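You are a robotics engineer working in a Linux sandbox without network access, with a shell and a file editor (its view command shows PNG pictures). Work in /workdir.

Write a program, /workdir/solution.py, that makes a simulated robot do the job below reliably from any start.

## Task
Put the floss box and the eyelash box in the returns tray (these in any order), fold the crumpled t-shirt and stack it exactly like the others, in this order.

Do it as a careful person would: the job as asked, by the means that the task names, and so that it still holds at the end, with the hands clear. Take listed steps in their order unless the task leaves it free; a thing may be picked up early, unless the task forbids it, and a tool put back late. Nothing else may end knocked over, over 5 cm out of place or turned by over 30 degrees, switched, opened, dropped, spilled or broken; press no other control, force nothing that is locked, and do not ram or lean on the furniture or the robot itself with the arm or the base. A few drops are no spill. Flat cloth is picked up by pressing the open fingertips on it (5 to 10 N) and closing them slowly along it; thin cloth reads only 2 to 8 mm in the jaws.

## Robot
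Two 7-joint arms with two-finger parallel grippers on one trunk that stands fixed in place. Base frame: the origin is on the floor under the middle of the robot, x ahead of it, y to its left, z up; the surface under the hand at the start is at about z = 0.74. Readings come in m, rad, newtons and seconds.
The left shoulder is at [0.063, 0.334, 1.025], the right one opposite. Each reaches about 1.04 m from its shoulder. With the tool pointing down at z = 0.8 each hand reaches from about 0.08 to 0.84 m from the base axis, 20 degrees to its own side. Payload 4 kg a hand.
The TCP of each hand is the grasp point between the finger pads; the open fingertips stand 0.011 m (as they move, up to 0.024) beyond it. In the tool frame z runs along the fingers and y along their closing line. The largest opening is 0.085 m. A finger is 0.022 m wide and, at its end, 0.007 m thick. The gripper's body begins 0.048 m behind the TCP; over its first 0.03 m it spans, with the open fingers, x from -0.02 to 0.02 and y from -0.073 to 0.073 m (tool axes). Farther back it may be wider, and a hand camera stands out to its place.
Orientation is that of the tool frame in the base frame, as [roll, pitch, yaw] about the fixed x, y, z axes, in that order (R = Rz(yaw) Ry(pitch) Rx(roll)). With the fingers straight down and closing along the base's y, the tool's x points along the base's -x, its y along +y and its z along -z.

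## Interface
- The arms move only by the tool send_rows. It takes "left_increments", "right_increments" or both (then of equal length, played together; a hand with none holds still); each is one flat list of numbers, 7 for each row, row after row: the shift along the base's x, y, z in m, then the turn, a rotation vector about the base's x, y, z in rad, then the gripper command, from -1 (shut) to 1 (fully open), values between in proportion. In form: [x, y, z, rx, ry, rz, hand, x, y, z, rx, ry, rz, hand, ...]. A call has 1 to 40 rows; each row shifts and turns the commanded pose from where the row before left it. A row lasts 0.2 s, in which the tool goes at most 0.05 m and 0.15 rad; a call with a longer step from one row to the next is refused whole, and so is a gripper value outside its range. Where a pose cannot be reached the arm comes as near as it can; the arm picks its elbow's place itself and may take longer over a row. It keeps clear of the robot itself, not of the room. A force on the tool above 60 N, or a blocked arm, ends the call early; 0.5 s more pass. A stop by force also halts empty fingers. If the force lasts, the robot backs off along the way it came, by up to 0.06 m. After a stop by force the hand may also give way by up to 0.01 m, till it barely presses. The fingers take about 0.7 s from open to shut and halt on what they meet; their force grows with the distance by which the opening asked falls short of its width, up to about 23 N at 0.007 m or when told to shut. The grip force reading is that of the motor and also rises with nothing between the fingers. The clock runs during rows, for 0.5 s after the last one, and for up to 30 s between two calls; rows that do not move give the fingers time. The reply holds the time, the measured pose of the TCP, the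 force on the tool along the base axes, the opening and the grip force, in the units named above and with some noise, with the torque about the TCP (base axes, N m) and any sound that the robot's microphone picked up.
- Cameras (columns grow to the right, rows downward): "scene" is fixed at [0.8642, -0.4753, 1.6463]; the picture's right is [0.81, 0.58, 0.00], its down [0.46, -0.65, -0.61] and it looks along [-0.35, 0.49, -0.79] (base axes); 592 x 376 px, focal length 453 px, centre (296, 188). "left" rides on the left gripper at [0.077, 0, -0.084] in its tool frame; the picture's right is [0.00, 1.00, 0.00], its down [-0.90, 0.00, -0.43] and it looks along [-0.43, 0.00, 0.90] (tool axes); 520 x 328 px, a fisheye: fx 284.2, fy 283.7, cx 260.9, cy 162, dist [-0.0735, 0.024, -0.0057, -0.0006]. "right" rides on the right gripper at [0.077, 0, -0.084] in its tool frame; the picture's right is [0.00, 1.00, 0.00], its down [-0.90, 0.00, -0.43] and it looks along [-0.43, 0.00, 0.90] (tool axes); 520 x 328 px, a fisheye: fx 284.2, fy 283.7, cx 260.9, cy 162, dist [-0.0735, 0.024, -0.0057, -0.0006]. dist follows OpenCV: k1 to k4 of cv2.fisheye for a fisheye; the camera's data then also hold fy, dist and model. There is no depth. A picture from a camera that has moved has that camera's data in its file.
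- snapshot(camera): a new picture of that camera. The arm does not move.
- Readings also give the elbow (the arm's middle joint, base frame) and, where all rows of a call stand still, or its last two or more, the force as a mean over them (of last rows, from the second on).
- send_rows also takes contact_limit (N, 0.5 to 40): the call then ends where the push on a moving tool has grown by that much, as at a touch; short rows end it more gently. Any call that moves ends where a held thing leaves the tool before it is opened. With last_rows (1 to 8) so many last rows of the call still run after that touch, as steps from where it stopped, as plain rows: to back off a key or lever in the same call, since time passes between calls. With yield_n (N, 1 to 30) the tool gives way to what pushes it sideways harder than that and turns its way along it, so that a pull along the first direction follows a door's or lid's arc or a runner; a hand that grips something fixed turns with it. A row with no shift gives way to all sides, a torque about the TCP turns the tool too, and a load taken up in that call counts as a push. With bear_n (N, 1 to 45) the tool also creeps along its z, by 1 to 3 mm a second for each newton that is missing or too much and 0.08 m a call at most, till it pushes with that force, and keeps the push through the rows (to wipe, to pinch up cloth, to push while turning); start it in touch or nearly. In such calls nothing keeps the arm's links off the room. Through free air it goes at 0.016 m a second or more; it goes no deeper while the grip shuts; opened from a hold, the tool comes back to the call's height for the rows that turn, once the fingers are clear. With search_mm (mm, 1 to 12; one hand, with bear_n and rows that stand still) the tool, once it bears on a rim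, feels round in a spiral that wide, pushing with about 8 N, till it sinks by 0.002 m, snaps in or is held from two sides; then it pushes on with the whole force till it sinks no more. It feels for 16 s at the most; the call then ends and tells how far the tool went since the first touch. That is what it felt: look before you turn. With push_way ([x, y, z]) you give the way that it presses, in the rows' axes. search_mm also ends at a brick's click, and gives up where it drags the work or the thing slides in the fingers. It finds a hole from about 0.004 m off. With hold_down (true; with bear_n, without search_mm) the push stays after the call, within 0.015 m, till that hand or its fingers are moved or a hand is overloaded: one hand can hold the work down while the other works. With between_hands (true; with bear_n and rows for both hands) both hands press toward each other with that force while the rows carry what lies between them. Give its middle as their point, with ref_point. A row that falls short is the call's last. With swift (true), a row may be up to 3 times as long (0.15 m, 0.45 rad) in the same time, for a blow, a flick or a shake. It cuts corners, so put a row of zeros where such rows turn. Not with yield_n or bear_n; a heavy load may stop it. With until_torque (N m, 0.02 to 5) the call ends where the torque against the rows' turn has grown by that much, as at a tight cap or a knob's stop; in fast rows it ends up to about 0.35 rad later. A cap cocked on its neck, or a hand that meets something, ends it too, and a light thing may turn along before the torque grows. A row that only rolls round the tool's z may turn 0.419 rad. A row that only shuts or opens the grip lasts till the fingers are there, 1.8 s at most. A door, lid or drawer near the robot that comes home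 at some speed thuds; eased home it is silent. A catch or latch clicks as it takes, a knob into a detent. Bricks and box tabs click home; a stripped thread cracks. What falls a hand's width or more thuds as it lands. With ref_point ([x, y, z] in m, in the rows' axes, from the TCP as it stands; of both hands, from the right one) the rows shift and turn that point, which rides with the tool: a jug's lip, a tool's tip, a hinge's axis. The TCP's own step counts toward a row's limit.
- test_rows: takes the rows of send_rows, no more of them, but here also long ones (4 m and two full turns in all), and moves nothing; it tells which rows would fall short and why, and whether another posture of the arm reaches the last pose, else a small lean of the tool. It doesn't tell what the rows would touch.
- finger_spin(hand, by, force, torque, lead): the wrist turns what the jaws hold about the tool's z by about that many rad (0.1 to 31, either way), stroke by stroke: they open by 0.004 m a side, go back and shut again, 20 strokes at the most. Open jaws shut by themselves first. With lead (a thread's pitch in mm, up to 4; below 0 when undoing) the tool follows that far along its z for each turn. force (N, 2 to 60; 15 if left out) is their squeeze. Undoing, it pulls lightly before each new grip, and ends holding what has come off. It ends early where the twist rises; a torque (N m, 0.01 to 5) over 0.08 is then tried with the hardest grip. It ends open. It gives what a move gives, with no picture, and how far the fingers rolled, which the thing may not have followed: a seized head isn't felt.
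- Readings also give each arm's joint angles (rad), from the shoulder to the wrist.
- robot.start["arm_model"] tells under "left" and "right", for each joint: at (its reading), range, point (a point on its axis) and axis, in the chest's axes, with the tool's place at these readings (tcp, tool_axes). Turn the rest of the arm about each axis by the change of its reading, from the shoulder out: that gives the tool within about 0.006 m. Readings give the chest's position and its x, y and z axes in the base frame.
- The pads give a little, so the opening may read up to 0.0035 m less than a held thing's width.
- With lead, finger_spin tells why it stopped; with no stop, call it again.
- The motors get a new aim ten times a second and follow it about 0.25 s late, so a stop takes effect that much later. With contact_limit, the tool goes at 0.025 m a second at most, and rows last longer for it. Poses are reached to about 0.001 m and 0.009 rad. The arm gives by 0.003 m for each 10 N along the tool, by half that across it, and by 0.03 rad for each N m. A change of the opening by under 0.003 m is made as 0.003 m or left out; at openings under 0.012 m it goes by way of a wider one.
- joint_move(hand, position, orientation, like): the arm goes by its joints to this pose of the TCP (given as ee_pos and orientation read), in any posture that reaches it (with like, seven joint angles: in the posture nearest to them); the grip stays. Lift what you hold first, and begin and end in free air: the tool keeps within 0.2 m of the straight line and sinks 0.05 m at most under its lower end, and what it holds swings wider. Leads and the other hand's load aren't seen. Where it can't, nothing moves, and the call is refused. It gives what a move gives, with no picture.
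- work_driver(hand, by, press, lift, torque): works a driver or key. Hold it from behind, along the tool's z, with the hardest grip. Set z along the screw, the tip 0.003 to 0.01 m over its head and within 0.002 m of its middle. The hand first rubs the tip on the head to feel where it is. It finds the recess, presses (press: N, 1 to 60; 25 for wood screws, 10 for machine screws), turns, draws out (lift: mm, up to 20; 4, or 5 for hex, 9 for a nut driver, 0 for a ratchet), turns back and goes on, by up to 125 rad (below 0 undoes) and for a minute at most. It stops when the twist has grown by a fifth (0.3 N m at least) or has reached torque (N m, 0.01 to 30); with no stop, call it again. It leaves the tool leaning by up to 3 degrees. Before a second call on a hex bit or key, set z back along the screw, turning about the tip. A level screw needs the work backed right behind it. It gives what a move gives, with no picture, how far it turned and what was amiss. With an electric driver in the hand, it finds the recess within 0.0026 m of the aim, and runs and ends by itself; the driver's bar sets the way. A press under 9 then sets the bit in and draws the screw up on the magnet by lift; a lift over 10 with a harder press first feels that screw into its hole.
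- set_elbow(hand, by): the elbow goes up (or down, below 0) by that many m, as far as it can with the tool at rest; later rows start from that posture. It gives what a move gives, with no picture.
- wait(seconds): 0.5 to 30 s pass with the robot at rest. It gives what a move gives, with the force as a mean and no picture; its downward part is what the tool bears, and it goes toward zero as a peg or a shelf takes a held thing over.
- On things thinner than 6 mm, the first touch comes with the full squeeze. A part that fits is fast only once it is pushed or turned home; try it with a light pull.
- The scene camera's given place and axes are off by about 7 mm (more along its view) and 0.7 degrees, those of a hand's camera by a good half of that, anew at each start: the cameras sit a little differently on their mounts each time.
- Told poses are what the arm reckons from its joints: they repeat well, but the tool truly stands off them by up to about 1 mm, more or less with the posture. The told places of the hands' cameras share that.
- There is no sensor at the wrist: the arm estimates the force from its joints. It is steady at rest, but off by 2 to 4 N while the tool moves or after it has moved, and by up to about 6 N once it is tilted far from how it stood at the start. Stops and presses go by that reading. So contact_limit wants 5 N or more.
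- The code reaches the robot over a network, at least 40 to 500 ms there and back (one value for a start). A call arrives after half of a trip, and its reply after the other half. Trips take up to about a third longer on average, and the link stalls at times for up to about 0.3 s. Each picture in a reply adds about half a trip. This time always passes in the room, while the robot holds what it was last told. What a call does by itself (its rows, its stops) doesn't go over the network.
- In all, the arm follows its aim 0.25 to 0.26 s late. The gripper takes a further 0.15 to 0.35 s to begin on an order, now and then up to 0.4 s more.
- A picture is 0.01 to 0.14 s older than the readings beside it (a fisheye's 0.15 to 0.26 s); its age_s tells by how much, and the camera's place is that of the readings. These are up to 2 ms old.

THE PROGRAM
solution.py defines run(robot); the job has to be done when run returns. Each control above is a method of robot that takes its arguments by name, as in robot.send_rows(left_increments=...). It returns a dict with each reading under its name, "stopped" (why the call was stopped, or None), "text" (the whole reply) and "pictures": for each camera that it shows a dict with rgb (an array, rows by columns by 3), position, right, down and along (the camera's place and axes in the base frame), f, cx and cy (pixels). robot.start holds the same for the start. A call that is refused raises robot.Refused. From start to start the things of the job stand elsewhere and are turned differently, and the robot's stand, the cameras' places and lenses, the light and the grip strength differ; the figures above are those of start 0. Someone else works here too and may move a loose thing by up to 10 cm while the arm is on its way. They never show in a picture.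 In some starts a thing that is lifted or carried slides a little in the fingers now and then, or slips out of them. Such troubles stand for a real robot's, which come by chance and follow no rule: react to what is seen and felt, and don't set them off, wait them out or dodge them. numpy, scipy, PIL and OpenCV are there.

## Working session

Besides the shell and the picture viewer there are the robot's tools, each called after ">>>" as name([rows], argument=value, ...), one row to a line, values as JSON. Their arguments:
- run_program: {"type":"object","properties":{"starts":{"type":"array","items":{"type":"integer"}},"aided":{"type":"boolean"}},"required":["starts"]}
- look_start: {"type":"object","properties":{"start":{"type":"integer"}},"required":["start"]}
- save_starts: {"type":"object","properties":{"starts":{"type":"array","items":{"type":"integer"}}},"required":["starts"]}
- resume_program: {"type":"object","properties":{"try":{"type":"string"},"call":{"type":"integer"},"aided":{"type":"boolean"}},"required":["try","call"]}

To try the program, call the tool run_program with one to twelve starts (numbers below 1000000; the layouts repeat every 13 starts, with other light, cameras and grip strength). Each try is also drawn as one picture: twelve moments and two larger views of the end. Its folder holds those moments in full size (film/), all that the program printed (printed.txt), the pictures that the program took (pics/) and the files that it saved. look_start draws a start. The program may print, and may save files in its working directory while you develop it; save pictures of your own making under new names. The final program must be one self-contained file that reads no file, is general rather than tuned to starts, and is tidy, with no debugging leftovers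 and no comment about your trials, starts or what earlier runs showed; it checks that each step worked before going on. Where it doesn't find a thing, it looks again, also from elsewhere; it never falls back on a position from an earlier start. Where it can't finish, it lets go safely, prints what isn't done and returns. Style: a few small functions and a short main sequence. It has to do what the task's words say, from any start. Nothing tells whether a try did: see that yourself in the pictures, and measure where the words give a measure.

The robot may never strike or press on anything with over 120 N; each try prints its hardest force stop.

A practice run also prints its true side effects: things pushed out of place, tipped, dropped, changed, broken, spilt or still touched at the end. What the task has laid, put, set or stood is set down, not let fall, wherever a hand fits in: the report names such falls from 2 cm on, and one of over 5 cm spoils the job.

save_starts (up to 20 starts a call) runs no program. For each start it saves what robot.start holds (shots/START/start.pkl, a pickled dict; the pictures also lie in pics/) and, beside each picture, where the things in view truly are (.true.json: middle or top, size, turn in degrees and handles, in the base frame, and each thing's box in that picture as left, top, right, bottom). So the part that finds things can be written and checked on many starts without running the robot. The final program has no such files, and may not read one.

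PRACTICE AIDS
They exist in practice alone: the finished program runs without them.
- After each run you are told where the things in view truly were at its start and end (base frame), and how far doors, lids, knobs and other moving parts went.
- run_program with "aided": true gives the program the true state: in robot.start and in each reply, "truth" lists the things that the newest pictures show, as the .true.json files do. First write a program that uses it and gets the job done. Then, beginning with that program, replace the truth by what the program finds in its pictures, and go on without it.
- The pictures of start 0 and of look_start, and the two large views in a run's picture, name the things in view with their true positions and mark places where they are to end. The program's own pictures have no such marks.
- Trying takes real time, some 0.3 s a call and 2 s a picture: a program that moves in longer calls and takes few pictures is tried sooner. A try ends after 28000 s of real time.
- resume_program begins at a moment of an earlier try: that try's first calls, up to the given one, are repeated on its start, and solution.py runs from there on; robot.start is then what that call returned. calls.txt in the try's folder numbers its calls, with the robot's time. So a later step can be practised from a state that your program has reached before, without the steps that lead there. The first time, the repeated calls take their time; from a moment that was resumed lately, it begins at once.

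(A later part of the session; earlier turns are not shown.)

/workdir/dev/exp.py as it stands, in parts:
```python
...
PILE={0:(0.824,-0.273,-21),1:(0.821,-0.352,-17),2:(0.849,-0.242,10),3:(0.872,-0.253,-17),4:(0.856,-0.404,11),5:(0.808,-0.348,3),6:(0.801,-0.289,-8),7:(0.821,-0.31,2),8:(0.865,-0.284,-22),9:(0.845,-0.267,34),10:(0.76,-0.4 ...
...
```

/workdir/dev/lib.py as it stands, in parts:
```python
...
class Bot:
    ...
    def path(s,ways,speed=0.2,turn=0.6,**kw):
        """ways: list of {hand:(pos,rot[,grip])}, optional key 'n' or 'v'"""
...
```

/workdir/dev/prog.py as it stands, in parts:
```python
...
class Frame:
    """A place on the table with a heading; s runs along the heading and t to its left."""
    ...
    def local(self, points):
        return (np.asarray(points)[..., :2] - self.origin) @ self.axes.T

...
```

```bash
cd /workdir && python3 -c "
import cv2,numpy as np
im=cv2.imread('tmp/z.png'); print(im.shape)
h=230; n=im.shape[0]//h
rows=[im[i*h:(i+1)*h] for i in range(n)]
while len(rows)%2: rows.append(np.zeros_like(rows[0]))
cv2.imwrite('tmp/z.png',np.vstack([np.hstack(rows[i:i+2]) for i in range(0,len(rows),2)]))
"; ls runs/044_start420; cat dev/harness.py; cat dev/summ.py
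```

```text
(2530, 720, 3)
calls.txt
film
film.png
log.txt
pics
printed.txt
seq.png
solution.py
top00.npy
top00.png
top01.npy
top01.png
top02.npy
top02.png
top03.npy
top03.png
top04.npy
top04.png
"""dev wrapper: logs notes, replies and truth to log.txt, saves top views"""
import os,re,time,json,traceback,numpy as np,cv2
def start_no(): return int(re.search(r'start(\d+)',os.getcwd()).group(1))
class Spy:
    def __init__(s,robot,prog):
        s.r=robot; s.prog=prog; s.start=robot.start; s.Refused=robot.Refused; s.clock=0; s.n=0; s.f=open('log.txt','w'); s.truth={}; s.sides=[]; s.k=0; s.t0=time.time()
        prog.note=s.note; s.snaps=getattr(prog,'SNAPS',False)
    def w(s,*a): print(f'[{s.n} {s.clock:.0f}s]',*a,file=s.f,flush=True)
    def note(s,*a):
        if not isinstance(a[0],str): a=('-',*a)
        if a[0]=='outline':
            p=s.prog; z=a[3] if len(a)>3 else 0.748
            im=np.ascontiguousarray(np.clip(np.dstack([p.merged(a[1],lambda c:c[...,k],z) for k in (2,1,0)])*160,0,255).astype(np.uint8))
            cv2.imwrite(f'top{s.k:02d}.png',im[::-1,::-1]); np.save(f'top{s.k:02d}.npy',a[2])
            t=s.truth.get('pink t-shirt')
            s.w(f'top{s.k:02d}',*([ 'own',np.round(t['own_corners'],3).tolist(),'neck',t['neck'],'open',t['lies_open'],'TOP',t['top_z']] if t else [])); s.k+=1
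        elif a[0]=='done': s.table=a[1]
        elif a[0]=='side':
            s.sides=s.sides+[i[20:270,135:385,::-1] for i in a[1:]]; cv2.imwrite('side.png',np.hstack(s.sides))
        elif a[0]=='snap':
            if s.snaps: s.snapshot(camera='scene'); s.w('snap',*a[1:])
        else: s.w(*[re.sub(r'np\.float\d+\(([^)]*)\)',r'\1',str(x)) for x in a])
    def __getattr__(s,name):
        def call(**kw):
            s.n+=1
            try: r=getattr(s.r,name)(**kw)
            except s.r.Refused as e: s.w('REFUSED',name,e); raise
            s.clock=r.get('clock',s.clock)
            for t in r.get('truth',[]): s.truth[t['name']]=t
            odd=[l for l in r['text'].split('\n') if not re.match(r'((left|right)_(ee_pos|orientation|ft_force|ft_torque|grip_width|finger_force|joint angles|elbow)|clock|chest|left joints|right joints|stops so far)',l)]
            if name not in('snapshot','test_rows') and (r['stopped'] or odd): s.w('!',name,r['stopped'],odd)
            return r
        return call
def go(robot,prog,entry=None):
    spy=Spy(robot,prog); spy.w('P',getattr(prog,'P',None))
    try: (entry or prog.run)(spy)
    except Exception: spy.w(traceback.format_exc()); print('CRASH',traceback.format_exc()[-300:])
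    try:
        if 'table' in spy.__dict__: inspect(prog,spy.table)
    except Exception: spy.w(traceback.format_exc())
    spy.w('end real',round(time.time()-spy.t0),spy.truth.get('pink t-shirt'))
def inspect(p,table):
    pile=table.pile; arms=table.eyes.arms; top=p.TABLE+pile.size[2]
    view=table.eyes.view('right' if 'right' in table.eyes.good else 'left')
    outline=p.outlines(p.cloth(view.flat(top+0.02))>0.55)[0]
    p.note("outline",[view],outline,top+0.02)
    p.note("stacked",pile.local(outline).min(0).round(3),pile.local(outline).max(0).round(3))
    pose={"right":p.Pose(np.array([*(pile.origin-0.17*p.heading(5)),top+0.06]),p.tool(5,75),p.OPEN)}
    arms.go(pose,pose)
    p.note("side",view.picture["rgb"],table.eyes.picture("right")["rgb"])
    arms.shift(["right"],0.1*p.UP)
def restore(robot,prog,run,**over):
    """Arms and Table as they were in an earlier try"""
    import glob,pickle
    from lib import loadpic
    arms=prog.Arms(robot); arms.state.update(robot.wait(seconds=0.5))
    for h in prog.SIDE: w=arms.width(h); arms.opening[h]=0 if w<0.012 else min(w,0.085)
    eyes=object.__new__(prog.Eyes); eyes.arms=arms; eyes.good=list(prog.SIDE)
    pics={h:[loadpic(f) for f in sorted(glob.glob(f'/workdir/runs/{run}/pics/*_{h}.png'))[:4]] for h in prog.SIDE}
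    eyes.mount={h:prog.mount_error(pics[h]) for h in pics}; eyes.first=[prog.View(p,eyes.mount[h]) for h in pics for p in pics[h]]
    t=object.__new__(prog.Table); t.eyes=eyes; log=open(f'/workdir/runs/{run}/log.txt').read()
    num=lambda l:[float(x) for x in re.findall(r'-?\d+\.?\d*(?:e-?\d+)?',l)]
    t.edge,t.hem,t.middle=num(re.search(r'\] table (.*)',log).group(1))[:3]
    p=num(re.search(r'\] pile (.*)',log).group(1)); t.pile=prog.Frame(p[:2],p[2],(p[3],p[4],p[5]-0.737))
    p=num(re.findall(r'fit returns tray (.*)',log)[-1]); t.places={prog.TRAY:prog.Frame(p[1:3],p[3],prog.TRAY.size)}
    return arms,t
import sys,glob,re,ast,numpy as np
sys.path.insert(0,'/workdir/dev'); import prog
PILE={0:(0.824,-0.273,-21),1:(0.821,-0.352,-17),2:(0.849,-0.242,10),3:(0.872,-0.253,-17),4:(0.856,-0.404,11),5:(0.808,-0.348,3),6:(0.801,-0.289,-8),7:(0.821,-0.31,2),8:(0.865,-0.284,-22),9:(0.845,-0.267,34),10:(0.76,-0.456,5),11:(0.807,-0.368,-5),12:(0.829,-0.346,-32)}
for r in sys.argv[1:]:
  for d in sorted(glob.glob(f'/workdir/runs/{r}_*'),key=lambda r:int(r.split('start')[-1])):
    log=open(d+'/log.txt').read(); k=int(d.split('start')[-1])
    tops=re.findall(r'TOP ([\d.]+)',log); st=re.findall(r'\] strip .*? (\[[\d. ]+\]) \[',log); pk=re.findall(r'\] packet \S+ +\S+ *\]? \S+ (.*)',log)
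    out=f'{k:4d} L{k%13:<2d} TOP '+' '.join(f'{(float(t)-(0.802 if float(t)>0.815 else 0.74))*1000:.0f}' for t in tops[-4:])+' strip '+(st[-1] if st else '')
    m=re.findall(r'\] packet .*? (\[[\d. ]+\]) ([\d.]+) \[(.*)\]',log)
    if m: w=m[-1][2].split(); out+=f' packet {m[-1][0]} w {w[0]}..{w[-1]}'
    t=re.search(r'end real \d+ (\{.*\})',log)
    if t and 'stacked' in log:
        t=ast.literal_eval(t.group(1)); p=[float(x) for x in re.findall(r'-?\d+\.?\d*',re.findall(r'\] pile (.*)',log)[-1])]
        p=PILE.get(k%13,p[:3]); f=prog.Frame(p[:2],p[2]); mm=lambda a:(1000*f.local(a)).round().astype(int).tolist()
        out+=f"\n      corners {mm(t['corners'])} neck {mm(t['neck'])} hem {mm(t['own_corners'][:2])} seen "+re.findall(r'\] stacked (.*)',log)[-1]
    print(out)
```

View /workdir/tmp/z.png

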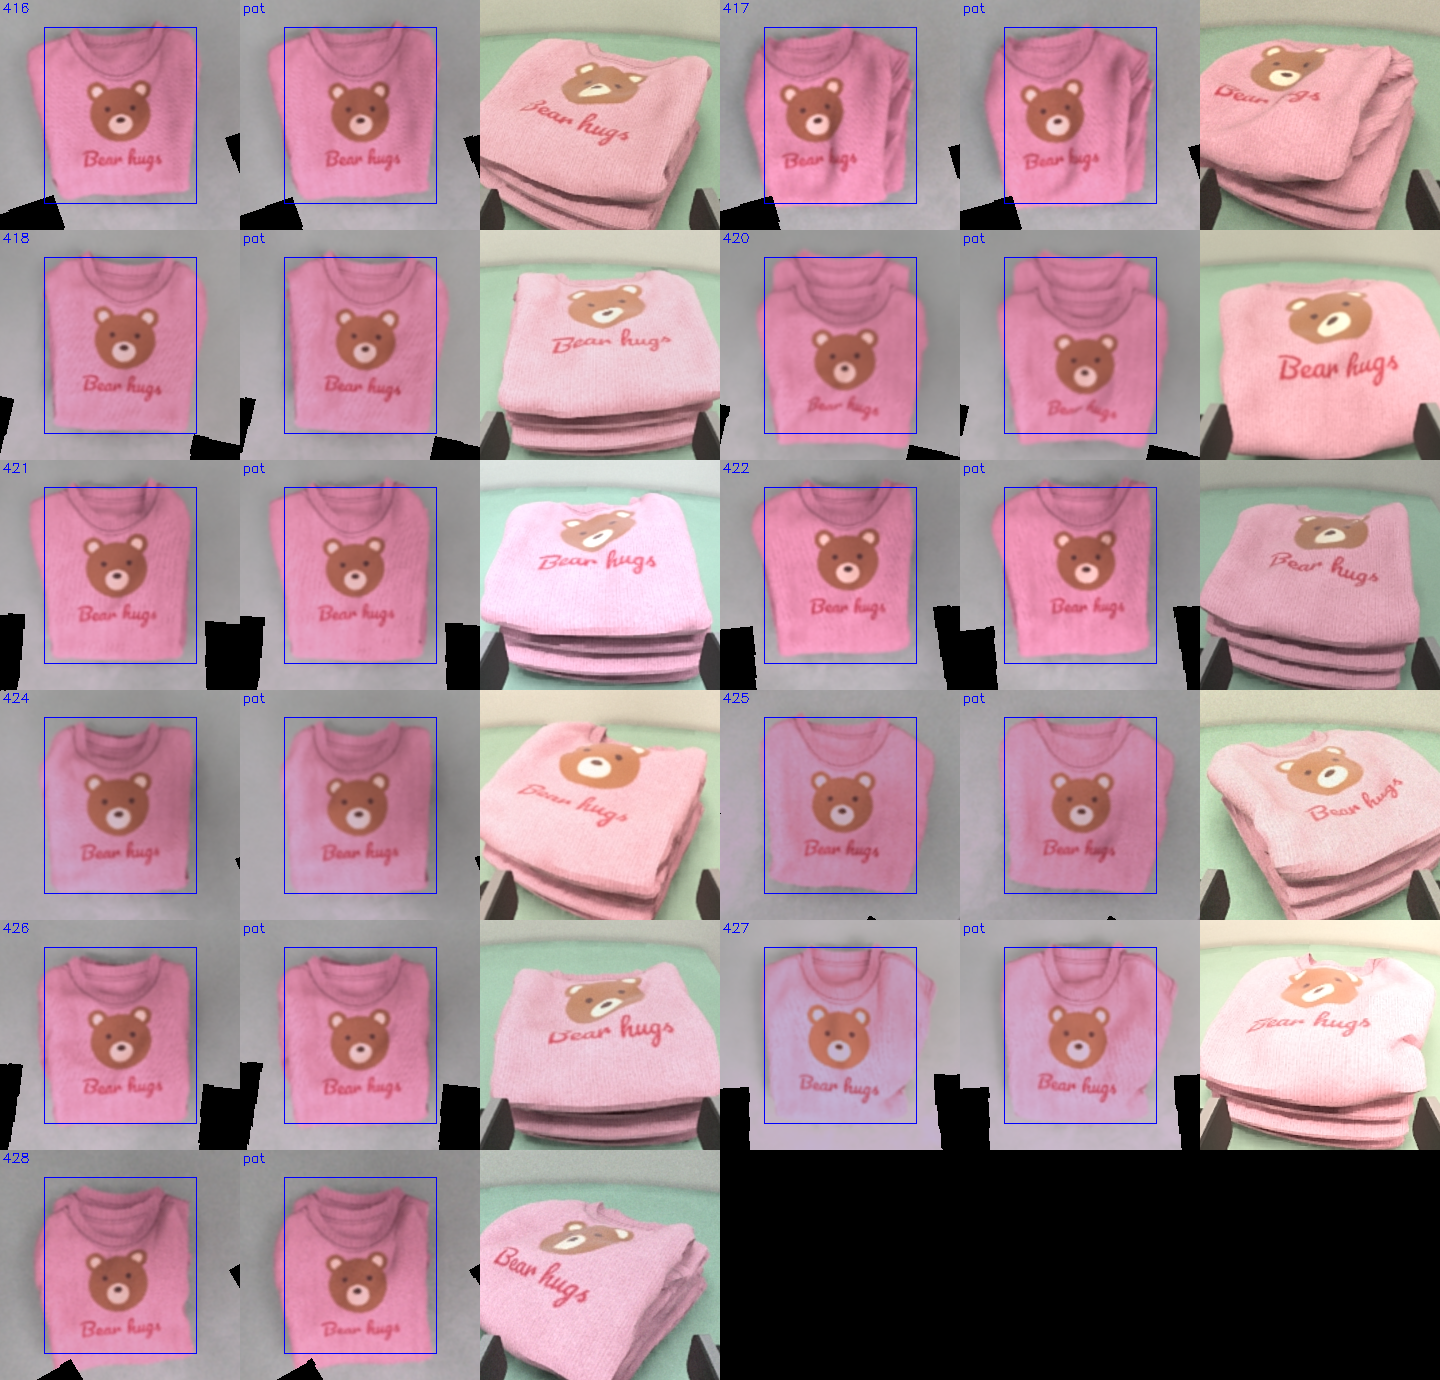

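```bash
cd /workdir && grep -E "plan|result|\] pile|\] strip|missed|short|Trying" runs/044_*/log.txt | sed 's/runs\/044_start//; s/\/log.txt//' | cut -c1-260; cat runs/044_start419/log.txt | cut -c1-200 | head -80
```

```text
416:[16 34s] pile [ 0.827 -0.27 ] -20.3 [0.223 0.184] 0.798 [0.1   0.107]
416:[66 133s] V {'t': 0.04, 'far': 0.09, 'touch': 0.19, 'end': 0.022, 'low': 0.012, 'roll': 65, 'slack': 0.008, 'settle': 2, 'v': 0.12, 'short': 0.014, 'o': 0.06, 'only': None}
416:[123 252s] strip [0.722 0.061] -1.2 [0.449 0.18 ] [array([0.085, 0.089, 0.086, 0.084, 0.079, 0.07 ]), array([0.089, 0.085, 0.088, 0.088, 0.087, 0.082])]
416:[127 258s] pile [ 0.827 -0.271] -19.2 [0.224 0.183] 0.798 [0.099 0.108]
416:[133 276s] plan 0.09 push 0.0
416:[142 299s] result 416 [-0.11  -0.101] [0.121 0.116]
416:[148 313s] result pat [-0.111 -0.099] [0.121 0.115]
417:[15 30s] pile [ 0.822 -0.349] -15.6 [0.225 0.184] 0.795 [0.1   0.109]
417:[65 118s] V {'t': 0.05, 'far': 0.09, 'touch': 0.19, 'end': 0.022, 'low': 0.012, 'roll': 65, 'slack': 0.008, 'settle': 2, 'v': 0.12, 'short': 0.014, 'o': 0.06, 'only': None}
417:[122 236s] strip [ 0.718 -0.013] 0.6 [0.44 0.18] [array([0.089, 0.088, 0.087, 0.089, 0.086, 0.087]), array([0.089, 0.062, 0.061, 0.055, 0.046, 0.047])]
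417:[126 242s] pile [ 0.822 -0.349] -15.9 [0.225 0.185] 0.795 [0.1   0.109]
417:[132 260s] plan 0.064 push 0.016
417:[142 283s] result 417 [-0.12  -0.091] [0.115 0.119]
417:[148 299s] result pat [-0.122 -0.091] [0.117 0.119]
418:[16 28s] pile [ 0.845 -0.244] 11.7 [0.224 0.182] 0.798 [0.1   0.108]
418:[71 107s] V {'t': 0.04, 'far': 0.09, 'touch': 0.19, 'end': 0.022, 'low': 0.012, 'roll': 65, 'slack': 0.008, 'settle': 2, 'v': 0.12, 'short': 0.014, 'o': 0.06, 'only': None}
418:[133 212s] strip [0.72  0.081] 0.9 [0.444 0.174] [array([0.086, 0.085, 0.084, 0.082, 0.079, 0.074]), array([0.084, 0.085, 0.085, 0.086, 0.081, 0.076])]
418:[137 215s] pile [ 0.845 -0.245] 12.1 [0.225 0.183] 0.795 [0.1   0.109]
418:[143 230s] plan 0.09 push 0.0
418:[152 249s] result 418 [-0.114 -0.109] [0.121 0.095]
418:[158 264s] result pat [-0.116 -0.111] [0.122 0.092]
420:[18 29s] pile [ 0.85  -0.404] 12.1 [0.224 0.183] 0.795 [0.101 0.108]
420:[68 110s] V {'t': 0.04, 'far': 0.09, 'touch': 0.19, 'end': 0.022, 'low': 0.012, 'roll': 65, 'slack': 0.008, 'settle': 2, 'v': 0.12, 'short': 0.014, 'o': 0.06, 'only': None}
420:[125 209s] strip [ 0.715 -0.026] 0.0 [0.444 0.186] [array([0.092, 0.09 , 0.086, 0.08 , 0.076, 0.072]), array([0.09 , 0.092, 0.092, 0.09 , 0.086, 0.082])]
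420:[129 215s] pile [ 0.852 -0.404] 12.5 [0.225 0.184] 0.795 [0.101 0.109]
420:[135 231s] plan 0.02 push 0.06
420:[145 254s] result 420 [-0.135 -0.109] [0.123 0.104]
420:[151 268s] result pat [-0.134 -0.109] [0.122 0.103]
421:[17 29s] pile [ 0.802 -0.344] 2.4 [0.223 0.185] 0.795 [0.101 0.107]
421:[81 92s] V {'t': 0.05, 'far': 0.09, 'touch': 0.19, 'end': 0.022, 'low': 0.012, 'roll': 65, 'slack': 0.008, 'settle': 2, 'v': 0.12, 'short': 0.014, 'o': 0.06, 'only': None}
421:[142 194s] strip [0.716 0.022] -1.4 [0.447 0.176] [array([0.085, 0.085, 0.087, 0.084, 0.082, 0.078]), array([0.087, 0.083, 0.08 , 0.076, 0.066, 0.059])]
421:[146 200s] pile [ 0.802 -0.344] 2.4 [0.223 0.185] 0.795 [0.101 0.107]
421:[152 216s] plan 0.09 push 0.0
421:[161 236s] result 421 [-0.112 -0.089] [0.125 0.112]
421:[167 250s] result pat [-0.113 -0.086] [0.125 0.114]
422:[15 28s] pile [ 0.803 -0.287] -6.3 [0.224 0.183] 0.795 [0.1   0.108]
422:[79 130s] V {'t': 0.04, 'far': 0.09, 'touch': 0.19, 'end': 0.022, 'low': 0.012, 'roll': 65, 'slack': 0.008, 'settle': 2, 'v': 0.12, 'short': 0.014, 'o': 0.06, 'only': None}
422:[136 233s] strip [0.717 0.073] -2.1 [0.437 0.173] [array([0.084, 0.084, 0.083, 0.082, 0.08 , 0.074]), array([0.084, 0.084, 0.085, 0.083, 0.08 , 0.076])]
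422:[140 237s] pile [ 0.802 -0.287] -6.3 [0.22  0.181] 0.801 [0.098 0.106]
422:[146 253s] plan 0.09 push 0.0
422:[155 272s] result 422 [-0.107 -0.092] [0.123 0.11 ]
422:[161 288s] result pat [-0.107 -0.089] [0.125 0.111]
424:[16 29s] pile [ 0.865 -0.281] -20.7 [0.224 0.183] 0.798 [0.101 0.108]
424:[67 111s] V {'t': 0.04, 'far': 0.09, 'touch': 0.19, 'end': 0.022, 'low': 0.012, 'roll': 65, 'slack': 0.008, 'settle': 2, 'v': 0.12, 'short': 0.014, 'o': 0.06, 'only': None}
424:[124 209s] strip [0.714 0.068] 0.0 [0.45  0.178] [array([0.084, 0.088, 0.086, 0.084, 0.08 , 0.074]), array([0.084, 0.086, 0.088, 0.088, 0.084, 0.082])]
424:[128 213s] pile [ 0.865 -0.282] -20.7 [0.226 0.185] 0.795 [0.102 0.109]
424:[134 226s] plan 0.058 push 0.021
424:[144 246s] result 424 [-0.116 -0.092] [0.107 0.101]
424:[150 260s] result pat [-0.117 -0.091] [0.109 0.099]
425:[15 33s] pile [ 0.842 -0.267] 34.0 [0.225 0.185] 0.792 [0.101 0.108]
425:[65 130s] V {'t': 0.05, 'far': 0.09, 'touch': 0.19, 'end': 0.022, 'low': 0.012, 'roll': 65, 'slack': 0.008, 'settle': 2, 'v': 0.12, 'short': 0.014, 'o': 0.06, 'only': None}
425:[122 249s] strip [0.718 0.128] -1.7 [0.446 0.183] [array([0.084, 0.09 , 0.089, 0.089, 0.089, 0.089]), array([0.09 , 0.088, 0.09 , 0.09 , 0.086, 0.075])]
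425:[126 255s] pile [ 0.844 -0.265] 35.5 [0.226 0.183] 0.795 [0.1   0.109]
425:[132 271s] plan 0.09 push 0.0
425:[141 294s] result 425 [-0.116 -0.118] [0.119 0.1  ]
425:[147 310s] result pat [-0.116 -0.118] [0.118 0.101]
426:[18 35s] pile [ 0.758 -0.455] 6.3 [0.223 0.184] 0.795 [0.1   0.108]
426:[69 130s] V {'t': 0.04, 'far': 0.09, 'touch': 0.19, 'end': 0.022, 'low': 0.012, 'roll': 65, 'slack': 0.008, 'settle': 2, 'v': 0.12, 'short': 0.014, 'o': 0.06, 'only': None}
426:[126 244s] strip [ 0.713 -0.106] -2.4 [0.452 0.186] [array([0.091, 0.092, 0.088, 0.085, 0.082, 0.079]), array([0.092, 0.091, 0.088, 0.083, 0.076, 0.067])]
426:[130 252s] pile [ 0.758 -0.455] 6.3 [0.222 0.182] 0.798 [0.099 0.107]
426:[136 270s] plan 0.064 push 0.017
426:[146 292s] result 426 [-0.119 -0.087] [0.104 0.103]
426:[152 306s] result pat [-0.121 -0.087] [0.104 0.104]
427:[28 28s] pile [ 0.805 -0.365] -2.5 [0.221 0.182] 0.798 [0.1   0.106]
427:[77 114s] V {'t': 0.05, 'far': 0.09, 'touch': 0.19, 'end': 0.022, 'low': 0.012, 'roll': 65, 'slack': 0.008, 'settle': 2, 'v': 0.12, 'short': 0.014, 'o': 0.06, 'only': None}
427:[139 218s] strip [ 0.729 -0.001] -3.3 [0.446 0.171] [array([0.084, 0.082, 0.084, 0.084, 0.08 , 0.078]), array([0.07 , 0.08 , 0.082, 0.084, 0.076, 0.068])]
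427:[143 222s] pile [ 0.805 -0.366] -3.6 [0.223 0.185] 0.792 [0.101 0.108]
427:[149 238s] plan 0.088 push 0.0
427:[158 257s] result 427 [-0.116 -0.121] [0.119 0.098]
427:[164 270s] result pat [-0.117 -0.121] [0.121 0.099]
428:[15 33s] pile [ 0.825 -0.344] -30.0 [0.222 0.183] 0.798 [0.1   0.107]
428:[65 131s] V {'t': 0.04, 'far': 0.09, 'touch': 0.19, 'end': 0.022, 'low': 0.012, 'roll': 65, 'slack': 0.008, 'settle': 2, 'v': 0.12, 'short': 0.014, 'o': 0.06, 'only': None}
428:[122 245s] strip [0.721 0.05 ] 0.0 [0.44  0.182] [array([0.088, 0.09 , 0.09 , 0.086, 0.084, 0.078]), array([0.09 , 0.09 , 0.09 , 0.088, 0.08 , 0.074])]
428:[126 250s] pile [ 0.825 -0.344] -30.3 [0.222 0.183] 0.798 [0.1   0.107]
428:[132 265s] plan 0.048 push 0.033
428:[142 288s] result 428 [-0.139 -0.092] [0.102 0.107]
428:[148 301s] result pat [-0.138 -0.091] [0.102 0.108]
[0 0s] P None
[9 18s] retaken left [0.887, 0.872, 0.86, 0.892, 0.88, 0.893] ['left']
[17 22s] retaken left [0.899, 0.893, 0.886, 0.894, 0.894, 0.877] ['left']
[25 26s] retaken left [0.85, 0.88, 0.902, 0.924, 0.888, 0.926] ['left']
[26 26s] fit returns tray 0.22 [1.118 0.328] -85.0
[33 31s] retaken left [0.736, 0.747, 0.748, 0.725, 0.74, 0.751] ['left']
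[33 31s] fit returns tray 0.15 [0.928 0.51 ] 80.0
[40 36s] retaken left [0.826, 0.817, 0.824, 0.827, 0.819, 0.795] ['left']
[40 36s] fit returns tray 0.15 [0.954 0.372] 75.0
[47 40s] retaken left [0.844, 0.854, 0.844, 0.861, 0.827, 0.84] ['left']
[47 40s] fit returns tray 0.15 [ 0.964 -0.42 ] -74.0
[54 45s] retaken left [0.668, 0.669, 0.666, 0.668, 0.668, 0.673] ['left']
[54 45s] fit returns tray 0.24 [ 0.666 -0.12 ] 38.0
[61 51s] retaken left [0.874, 0.839, 0.883, 0.878, 0.876, 0.889] ['left']
[61 51s] fit returns tray 0.22 [0.656 0.124] 87.0
[68 55s] retaken left [0.924, 0.926, 0.909, 0.92, 0.913, 0.942] ['left']
[68 55s] fit returns tray 0.22 [0.66  0.326] -88.0
[75 60s] retaken left [0.972, 0.972, 0.977, 0.969, 0.981, 0.983] ['left']
[75 60s] fit returns tray 0.24 [0.788 0.152] 61.0
[82 65s] retaken left [0.949, 0.942, 0.934, 0.933, 0.932, 0.949] ['left']
[82 65s] fit returns tray 0.24 [ 0.834 -0.106] 49.0
[83 69s] ! send_rows None ['left_mean force: [-1.8, -1.64, -0.34]', 'right_mean force: [0.37, -0.23, -1.33]']
[84 70s] ! send_rows None ['left_mean force: [-1.39, -1.97, -0.05]', 'right_mean force: [0.34, -0.24, -1.31]']
[85 71s] ! send_rows None ['left_mean force: [-1.42, -1.97, -0.05]', 'right_mean force: [0.34, -0.25, -1.31]']
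[86 72s] ! send_rows None ['left_mean force: [-1.4, -1.95, -0.08]', 'right_mean force: [0.38, -0.25, -1.33]']
[86 72s] end real 164 {'name': 'pink t-shirt', 'centre': [0.701, 0.046, 0.752], 'corners': [[0.652, 0.182, 0.747], [0.562, -0.088, 0.765], [0.591, -0.178, 0.742], [0.908, 0.088, 0.751]], 'top_z': 0.78
```

```bash
cd /workdir && python3 - <<'E'
import glob,cv2,numpy as np,re,ast,sys
sys.path.insert(0,'dev'); import prog
from exp import PILE
rows=[]
for k in (416,418,424,425,417,420):
    fs=sorted(glob.glob(f'runs/044_start{k}/pics/*_scene.png'))[-4:]
    rows.append(np.hstack([cv2.resize(cv2.imread(f)[60:340,230:592],None,fx=1.1,fy=1.1) for f in fs]))
cv2.imwrite('tmp/z.png',np.vstack(rows))
for d in sorted(glob.glob('runs/044_*')):
    k=int(d[-3:]); log=open(d+'/log.txt').read(); t=ast.literal_eval(re.search(r'end real \d+ (\{.*\})',log).group(1))
    p=PILE[k%13]; f=prog.Frame(p[:2],p[2]); mm=lambda a:(1000*f.local(a)).round().astype(int).tolist()
    print(k,mm(t['corners']),'neck',mm(t['neck']),'own',mm(t['own_corners']),t['top_z'],t['lies_open'])
print(t)
E
```

```text
416 [[-113, 67], [-96, -86], [108, -80], [76, 117]] neck [110, 7] own [[87, 63], [91, -17], [45, 22], [62, 5]] 0.842 0.29
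417 [[-119, 88], [-107, -59], [98, -51], [82, 118]] neck [102, 45] own [[77, 67], [59, -46], [46, -5], [46, 3]] 0.839 0.29
418 [[89, 94], [-110, 77], [-111, -89], [102, -87]] neck [109, -10] own [[85, 41], [75, -37], [50, 14], [41, -36]] 0.839 0.29
419 [[-338, 352], [-345, 67], [-291, -10], [-65, 337]] neck [-195, 232] own [[-114, 317], [-304, 232], [-279, -7], [-382, 308]] 0.788 0.42
420 [[55, 99], [-136, 78], [-139, -88], [60, -104]] neck [72, -6] own [[51, 46], [39, -48], [9, -12], [23, -15]] 0.839 0.29
421 [[94, 116], [-109, 87], [-111, -71], [110, -60]] neck [115, 13] own [[88, 73], [57, -34], [57, -13], [57, -14]] 0.838 0.29
422 [[-105, 74], [-94, -91], [122, -80], [89, 113]] neck [120, -3] own [[76, 60], [84, -21], [37, 18], [63, -4]] 0.839 0.29
424 [[-117, 77], [-109, -86], [97, -85], [84, 85]] neck [92, 6] own [[48, 53], [43, -10], [17, 16], [32, -41]] 0.844 0.27
425 [[92, 94], [-99, 81], [-114, -82], [75, -122]] neck [109, 1] own [[91, 46], [77, -53], [67, -19], [56, -24]] 0.839 0.31
426 [[82, 95], [-123, 75], [-112, -83], [94, -78]] neck [93, 8] own [[71, 83], [50, -28], [22, 20], [36, -30]] 0.842 0.27
427 [[-110, 79], [-102, -88], [68, -125], [91, 94]] neck [114, -13] own [[64, 9], [68, -53], [76, -27], [61, -2]] 0.841 0.3
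428 [[-144, 80], [-122, -95], [83, -66], [61, 98]] neck [72, 10] own [[39, 53], [23, -22], [-6, 6], [2, -11]] 0.839 0.28
{'name': 'pink t-shirt', 'centre': [0.796, -0.32, 0.816], 'corners': [[0.749, -0.202, 0.813], [0.675, -0.362, 0.81], [0.864, -0.446, 0.814], [0.933, -0.295, 0.807]], 'top_z': 0.839, 'own_corners': [[0.89, -0.322, 0.808], [0.837, -0.377, 0.81], [0.827, -0.338, 0.807], [0.825, -0.357, 0.822]], 'lies_open': 0.28, 'neck': [0.895, -0.376, 0.804]}
```

View /workdir/tmp/z.png

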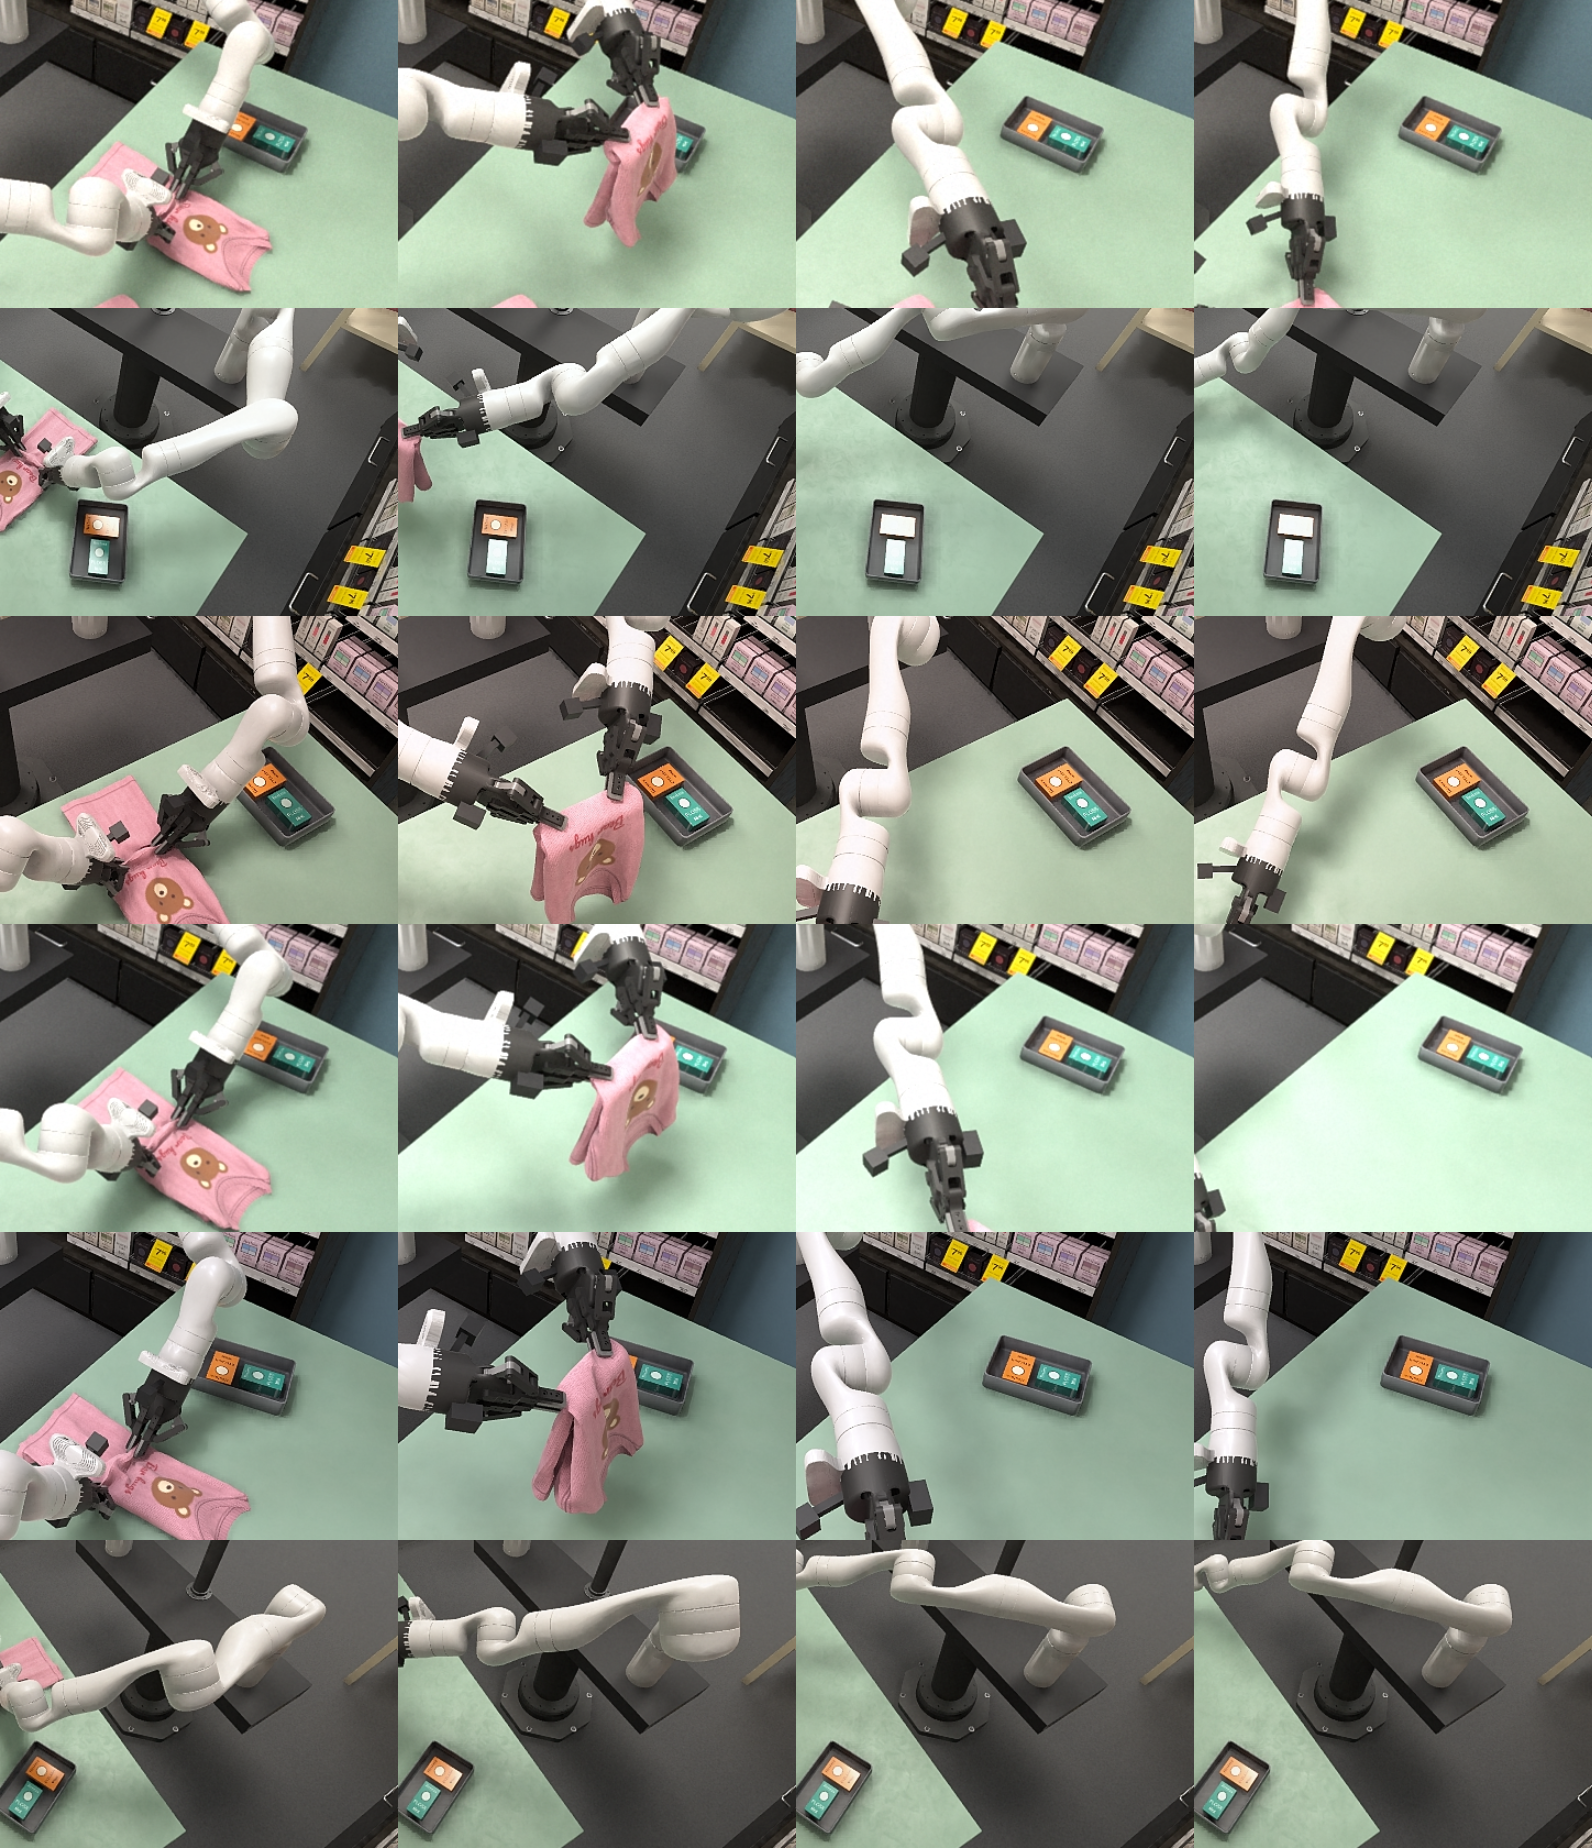

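```bash
cd /workdir && python3 - <<'E'
import glob,cv2,numpy as np
rows=[]
for k in (417,427,421,425):
    fs=sorted(glob.glob(f'runs/044_start{k}/top*.png'))[-4:]
    rows.append(np.hstack([cv2.resize(cv2.imread(f)[60:330,200:470],None,fx=1.4,fy=1.4) for f in fs]))
cv2.imwrite('tmp/z.png',np.vstack(rows))
E
grep -v "mean force" runs/044_start417/log.txt | sed -n '/\] V /,$p' | cut -c1-330
```

```text
[65 118s] V {'t': 0.05, 'far': 0.09, 'touch': 0.19, 'end': 0.022, 'low': 0.012, 'roll': 65, 'slack': 0.008, 'settle': 2, 'v': 0.12, 'short': 0.014, 'o': 0.06, 'only': None}
[68 121s] top00 own [[0.813, 0.156, 0.763], [0.667, 0.007, 0.771], [0.78, -0.206, 0.741], [0.568, 0.048, 0.753]] neck [0.769, 0.047, 0.742] open 0.42 TOP 0.788
[68 121s] hem [ 0.679 -0.058] 22.0 0.22 [[-0.047, 0.163], [0.026, -0.173]] 0.261 0.0589
[68 121s] tip left 0.012 1 0 0
[68 121s] tip right 0.012 86 -10 12
[68 121s] tips [[0.566, 0.052], [0.776, -0.208]] 30.927548102428915 {'left': (array([0.578, 0.052]), array([180.,   0.,   1.])), 'right': (array([ 0.772, -0.197]), array([180., -12.,  76.]))}
[72 133s] snap
[72 133s] hold {'left': (0.0031, [1.2, 1.2, 13.3], 9.0), 'right': (0.0031, [-2.4, -0.7, 8.0], 40.7)}
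[74 142s] hang (0.16710776374186462, 0.22) 0.22
[75 142s] snap
[75 142s] hold {'left': (0.0031, [2.7, -1.8, -1.1], 10.1), 'right': (0.0031, [-0.7, 1.8, -0.2], 40.3)}
[81 153s] top01 own [[0.571, 0.17, 0.742], [0.594, -0.155, 0.745], [0.802, -0.211, 0.741], [0.832, 0.253, 0.75]] neck [0.772, 0.015, 0.746] open 0.64 TOP 0.782
[81 153s] hem [0.586 0.009] 3.9 0.323 [[0.001, 0.161], [0.001, -0.16]] 0.309 0.0932
[81 153s] collar [0.004  0.2847 0.0075] [0.261 0.261 0.262 0.263 0.263 0.264 0.265 0.265 0.268 0.269 0.272 0.272
 0.273 0.276 0.276 0.277 0.278 0.278 0.279 0.28  0.28 ]
[81 153s] collar [ 0.0064  0.2734 -0.0375] [0.252 0.254 0.257 0.258 0.26  0.261 0.262 0.262 0.263 0.264 0.264 0.265
 0.268 0.268 0.269 0.272 0.272 0.273 0.276 0.277 0.277]
[85 159s] snap
[85 159s] hold {'left': (0.0025, [3.6, -1.3, 7.6], 40.4), 'right': (0.0028, [-1.8, -0.8, 5.1], 40.7)}
[87 165s] hang (0.14837767924496226, 0.14500000000000002) 0.14500000000000002
[88 165s] snap
[88 165s] hold {'left': (0.0019, [2.7, 2.4, -1.0], 41.2), 'right': (0.0028, [-1.0, -0.8, -2.6], 40.6)}
[94 176s] top02 own [[0.505, 0.155, 0.745], [0.504, -0.14, 0.743], [0.807, -0.156, 0.741], [0.801, 0.19, 0.741]] neck [0.928, 0.005, 0.742] open 0.91 TOP 0.775
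[94 176s] hem [0.505 0.01 ] 1.2 0.314 [[-0.002, 0.15], [-0.002, -0.146]] 0.438 0.1373
[94 176s] collar [ 0.0011  0.4393 -0.0088] [0.411 0.415 0.419 0.424 0.434 0.434 0.43  0.426 0.427 0.425 0.425 0.425
 0.427 0.428 0.432 0.438 0.434 0.426 0.423 0.419 0.415]
[94 176s] collar [ 0.0021  0.438  -0.0092] [0.411 0.415 0.419 0.424 0.434 0.434 0.43  0.426 0.427 0.425 0.425 0.425
 0.427 0.428 0.432 0.438 0.434 0.426 0.423 0.419 0.415]
[94 176s] collar [ 0.0021  0.438  -0.0092] [0.411 0.415 0.419 0.424 0.434 0.434 0.43  0.426 0.427 0.425 0.425 0.425
 0.427 0.428 0.432 0.438 0.434 0.426 0.423 0.419 0.415]
[99 189s] snap
[99 189s] hold {'left': (0.0037, [3.1, 2.1, 3.4], 8.6), 'right': (0.0028, [-1.2, -1.0, 7.0], 40.8)}
[101 193s] snap
[101 193s] hold {'left': (0.0037, [0.9, 1.8, -0.9], 7.7), 'right': (0.0028, [-0.3, -1.9, -1.1], 40.4)}
[108 206s] top03 own [[0.503, 0.137, 0.747], [0.51, -0.07, 0.742], [0.83, 0.05, 0.741], [0.802, 0.19, 0.741]] neck [0.928, -0.008, 0.742] open 0.68 TOP 0.773
[108 206s] fold -1 [0.506 0.029] 3.5 0.232
[108 206s] collar [ 0.0014  0.4367 -0.0579] [0.    0.    0.016 0.031 0.42  0.427 0.427 0.422 0.423 0.425 0.422 0.42
 0.423 0.426 0.43  0.435 0.431 0.426 0.422 0.419 0.416]
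[113 219s] snap
[113 219s] hold {'right': (0.0037, [-1.2, -2.3, 2.2], 14.9), 'left': (0.0025, [2.9, 1.6, 7.5], 40.8)}
[115 223s] snap
[115 223s] hold {'left': (0.0025, [3.6, 0.4, 0.5], 40.7), 'right': (0.0037, [-2.0, -0.9, -1.5], 14.9)}
[122 236s] top04 own [[0.499, 0.01, 0.742], [0.511, -0.069, 0.742], [0.826, -0.014, 0.761], [0.826, -0.019, 0.76]] neck [0.922, 0.007, 0.742] open 0.43 TOP 0.774
[122 236s] fold 1 [ 0.507 -0.008] 3.8 0.154
[122 236s] strip [ 0.718 -0.013] 0.6 [0.44 0.18] [array([0.089, 0.088, 0.087, 0.089, 0.086, 0.087]), array([0.089, 0.062, 0.061, 0.055, 0.046, 0.047])]
[126 242s] pile [ 0.822 -0.349] -15.9 [0.225 0.185] 0.795 [0.1   0.109]
[130 256s] snap
[130 256s] hold {'left': (0.0071, [-0.4, 1.5, 8.3], 29.2), 'right': (0.0059, [-2.5, 1.4, 9.6], 16.9)}
[132 260s] snap
[132 260s] hold {'left': (0.0065, [2.0, 2.4, -2.5], 25.9), 'right': (0.0043, [-2.4, -0.2, 0.1], 40.8)}
[132 260s] plan 0.064 push 0.016
[135 268s] snap
[135 268s] hold {'left': (0.0059, [1.8, 3.0, -2.7], 25.0), 'right': (0.0043, [-1.4, 0.9, -1.4], 41.2)}
[138 273s] snap
[138 273s] hold {'left': (0.0059, [-0.3, 2.9, -1.9], 24.7), 'right': (0.0043, [-4.6, 0.8, 0.1], 40.9)}
[142 283s] result 417 [-0.12  -0.091] [0.115 0.119]
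[148 299s] result pat [-0.122 -0.091] [0.117 0.119]
[151 305s] end real 1607 {'name': 'pink t-shirt', 'centre': [0.812, -0.332, 0.814], 'corners': [[0.733, -0.233, 0.822], [0.701, -0.377, 0.821], [0.9, -0.43, 0.809], [0.934, -0.263, 0.787]], 'top_z': 0.839, 'own_corners': [[0.914, -0.31, 0.807], [0.864, -0.413, 0.806], [0.864, -0.37, 0.815], [0.866, -0.363, 0.81]], 'lies_open': 0
```

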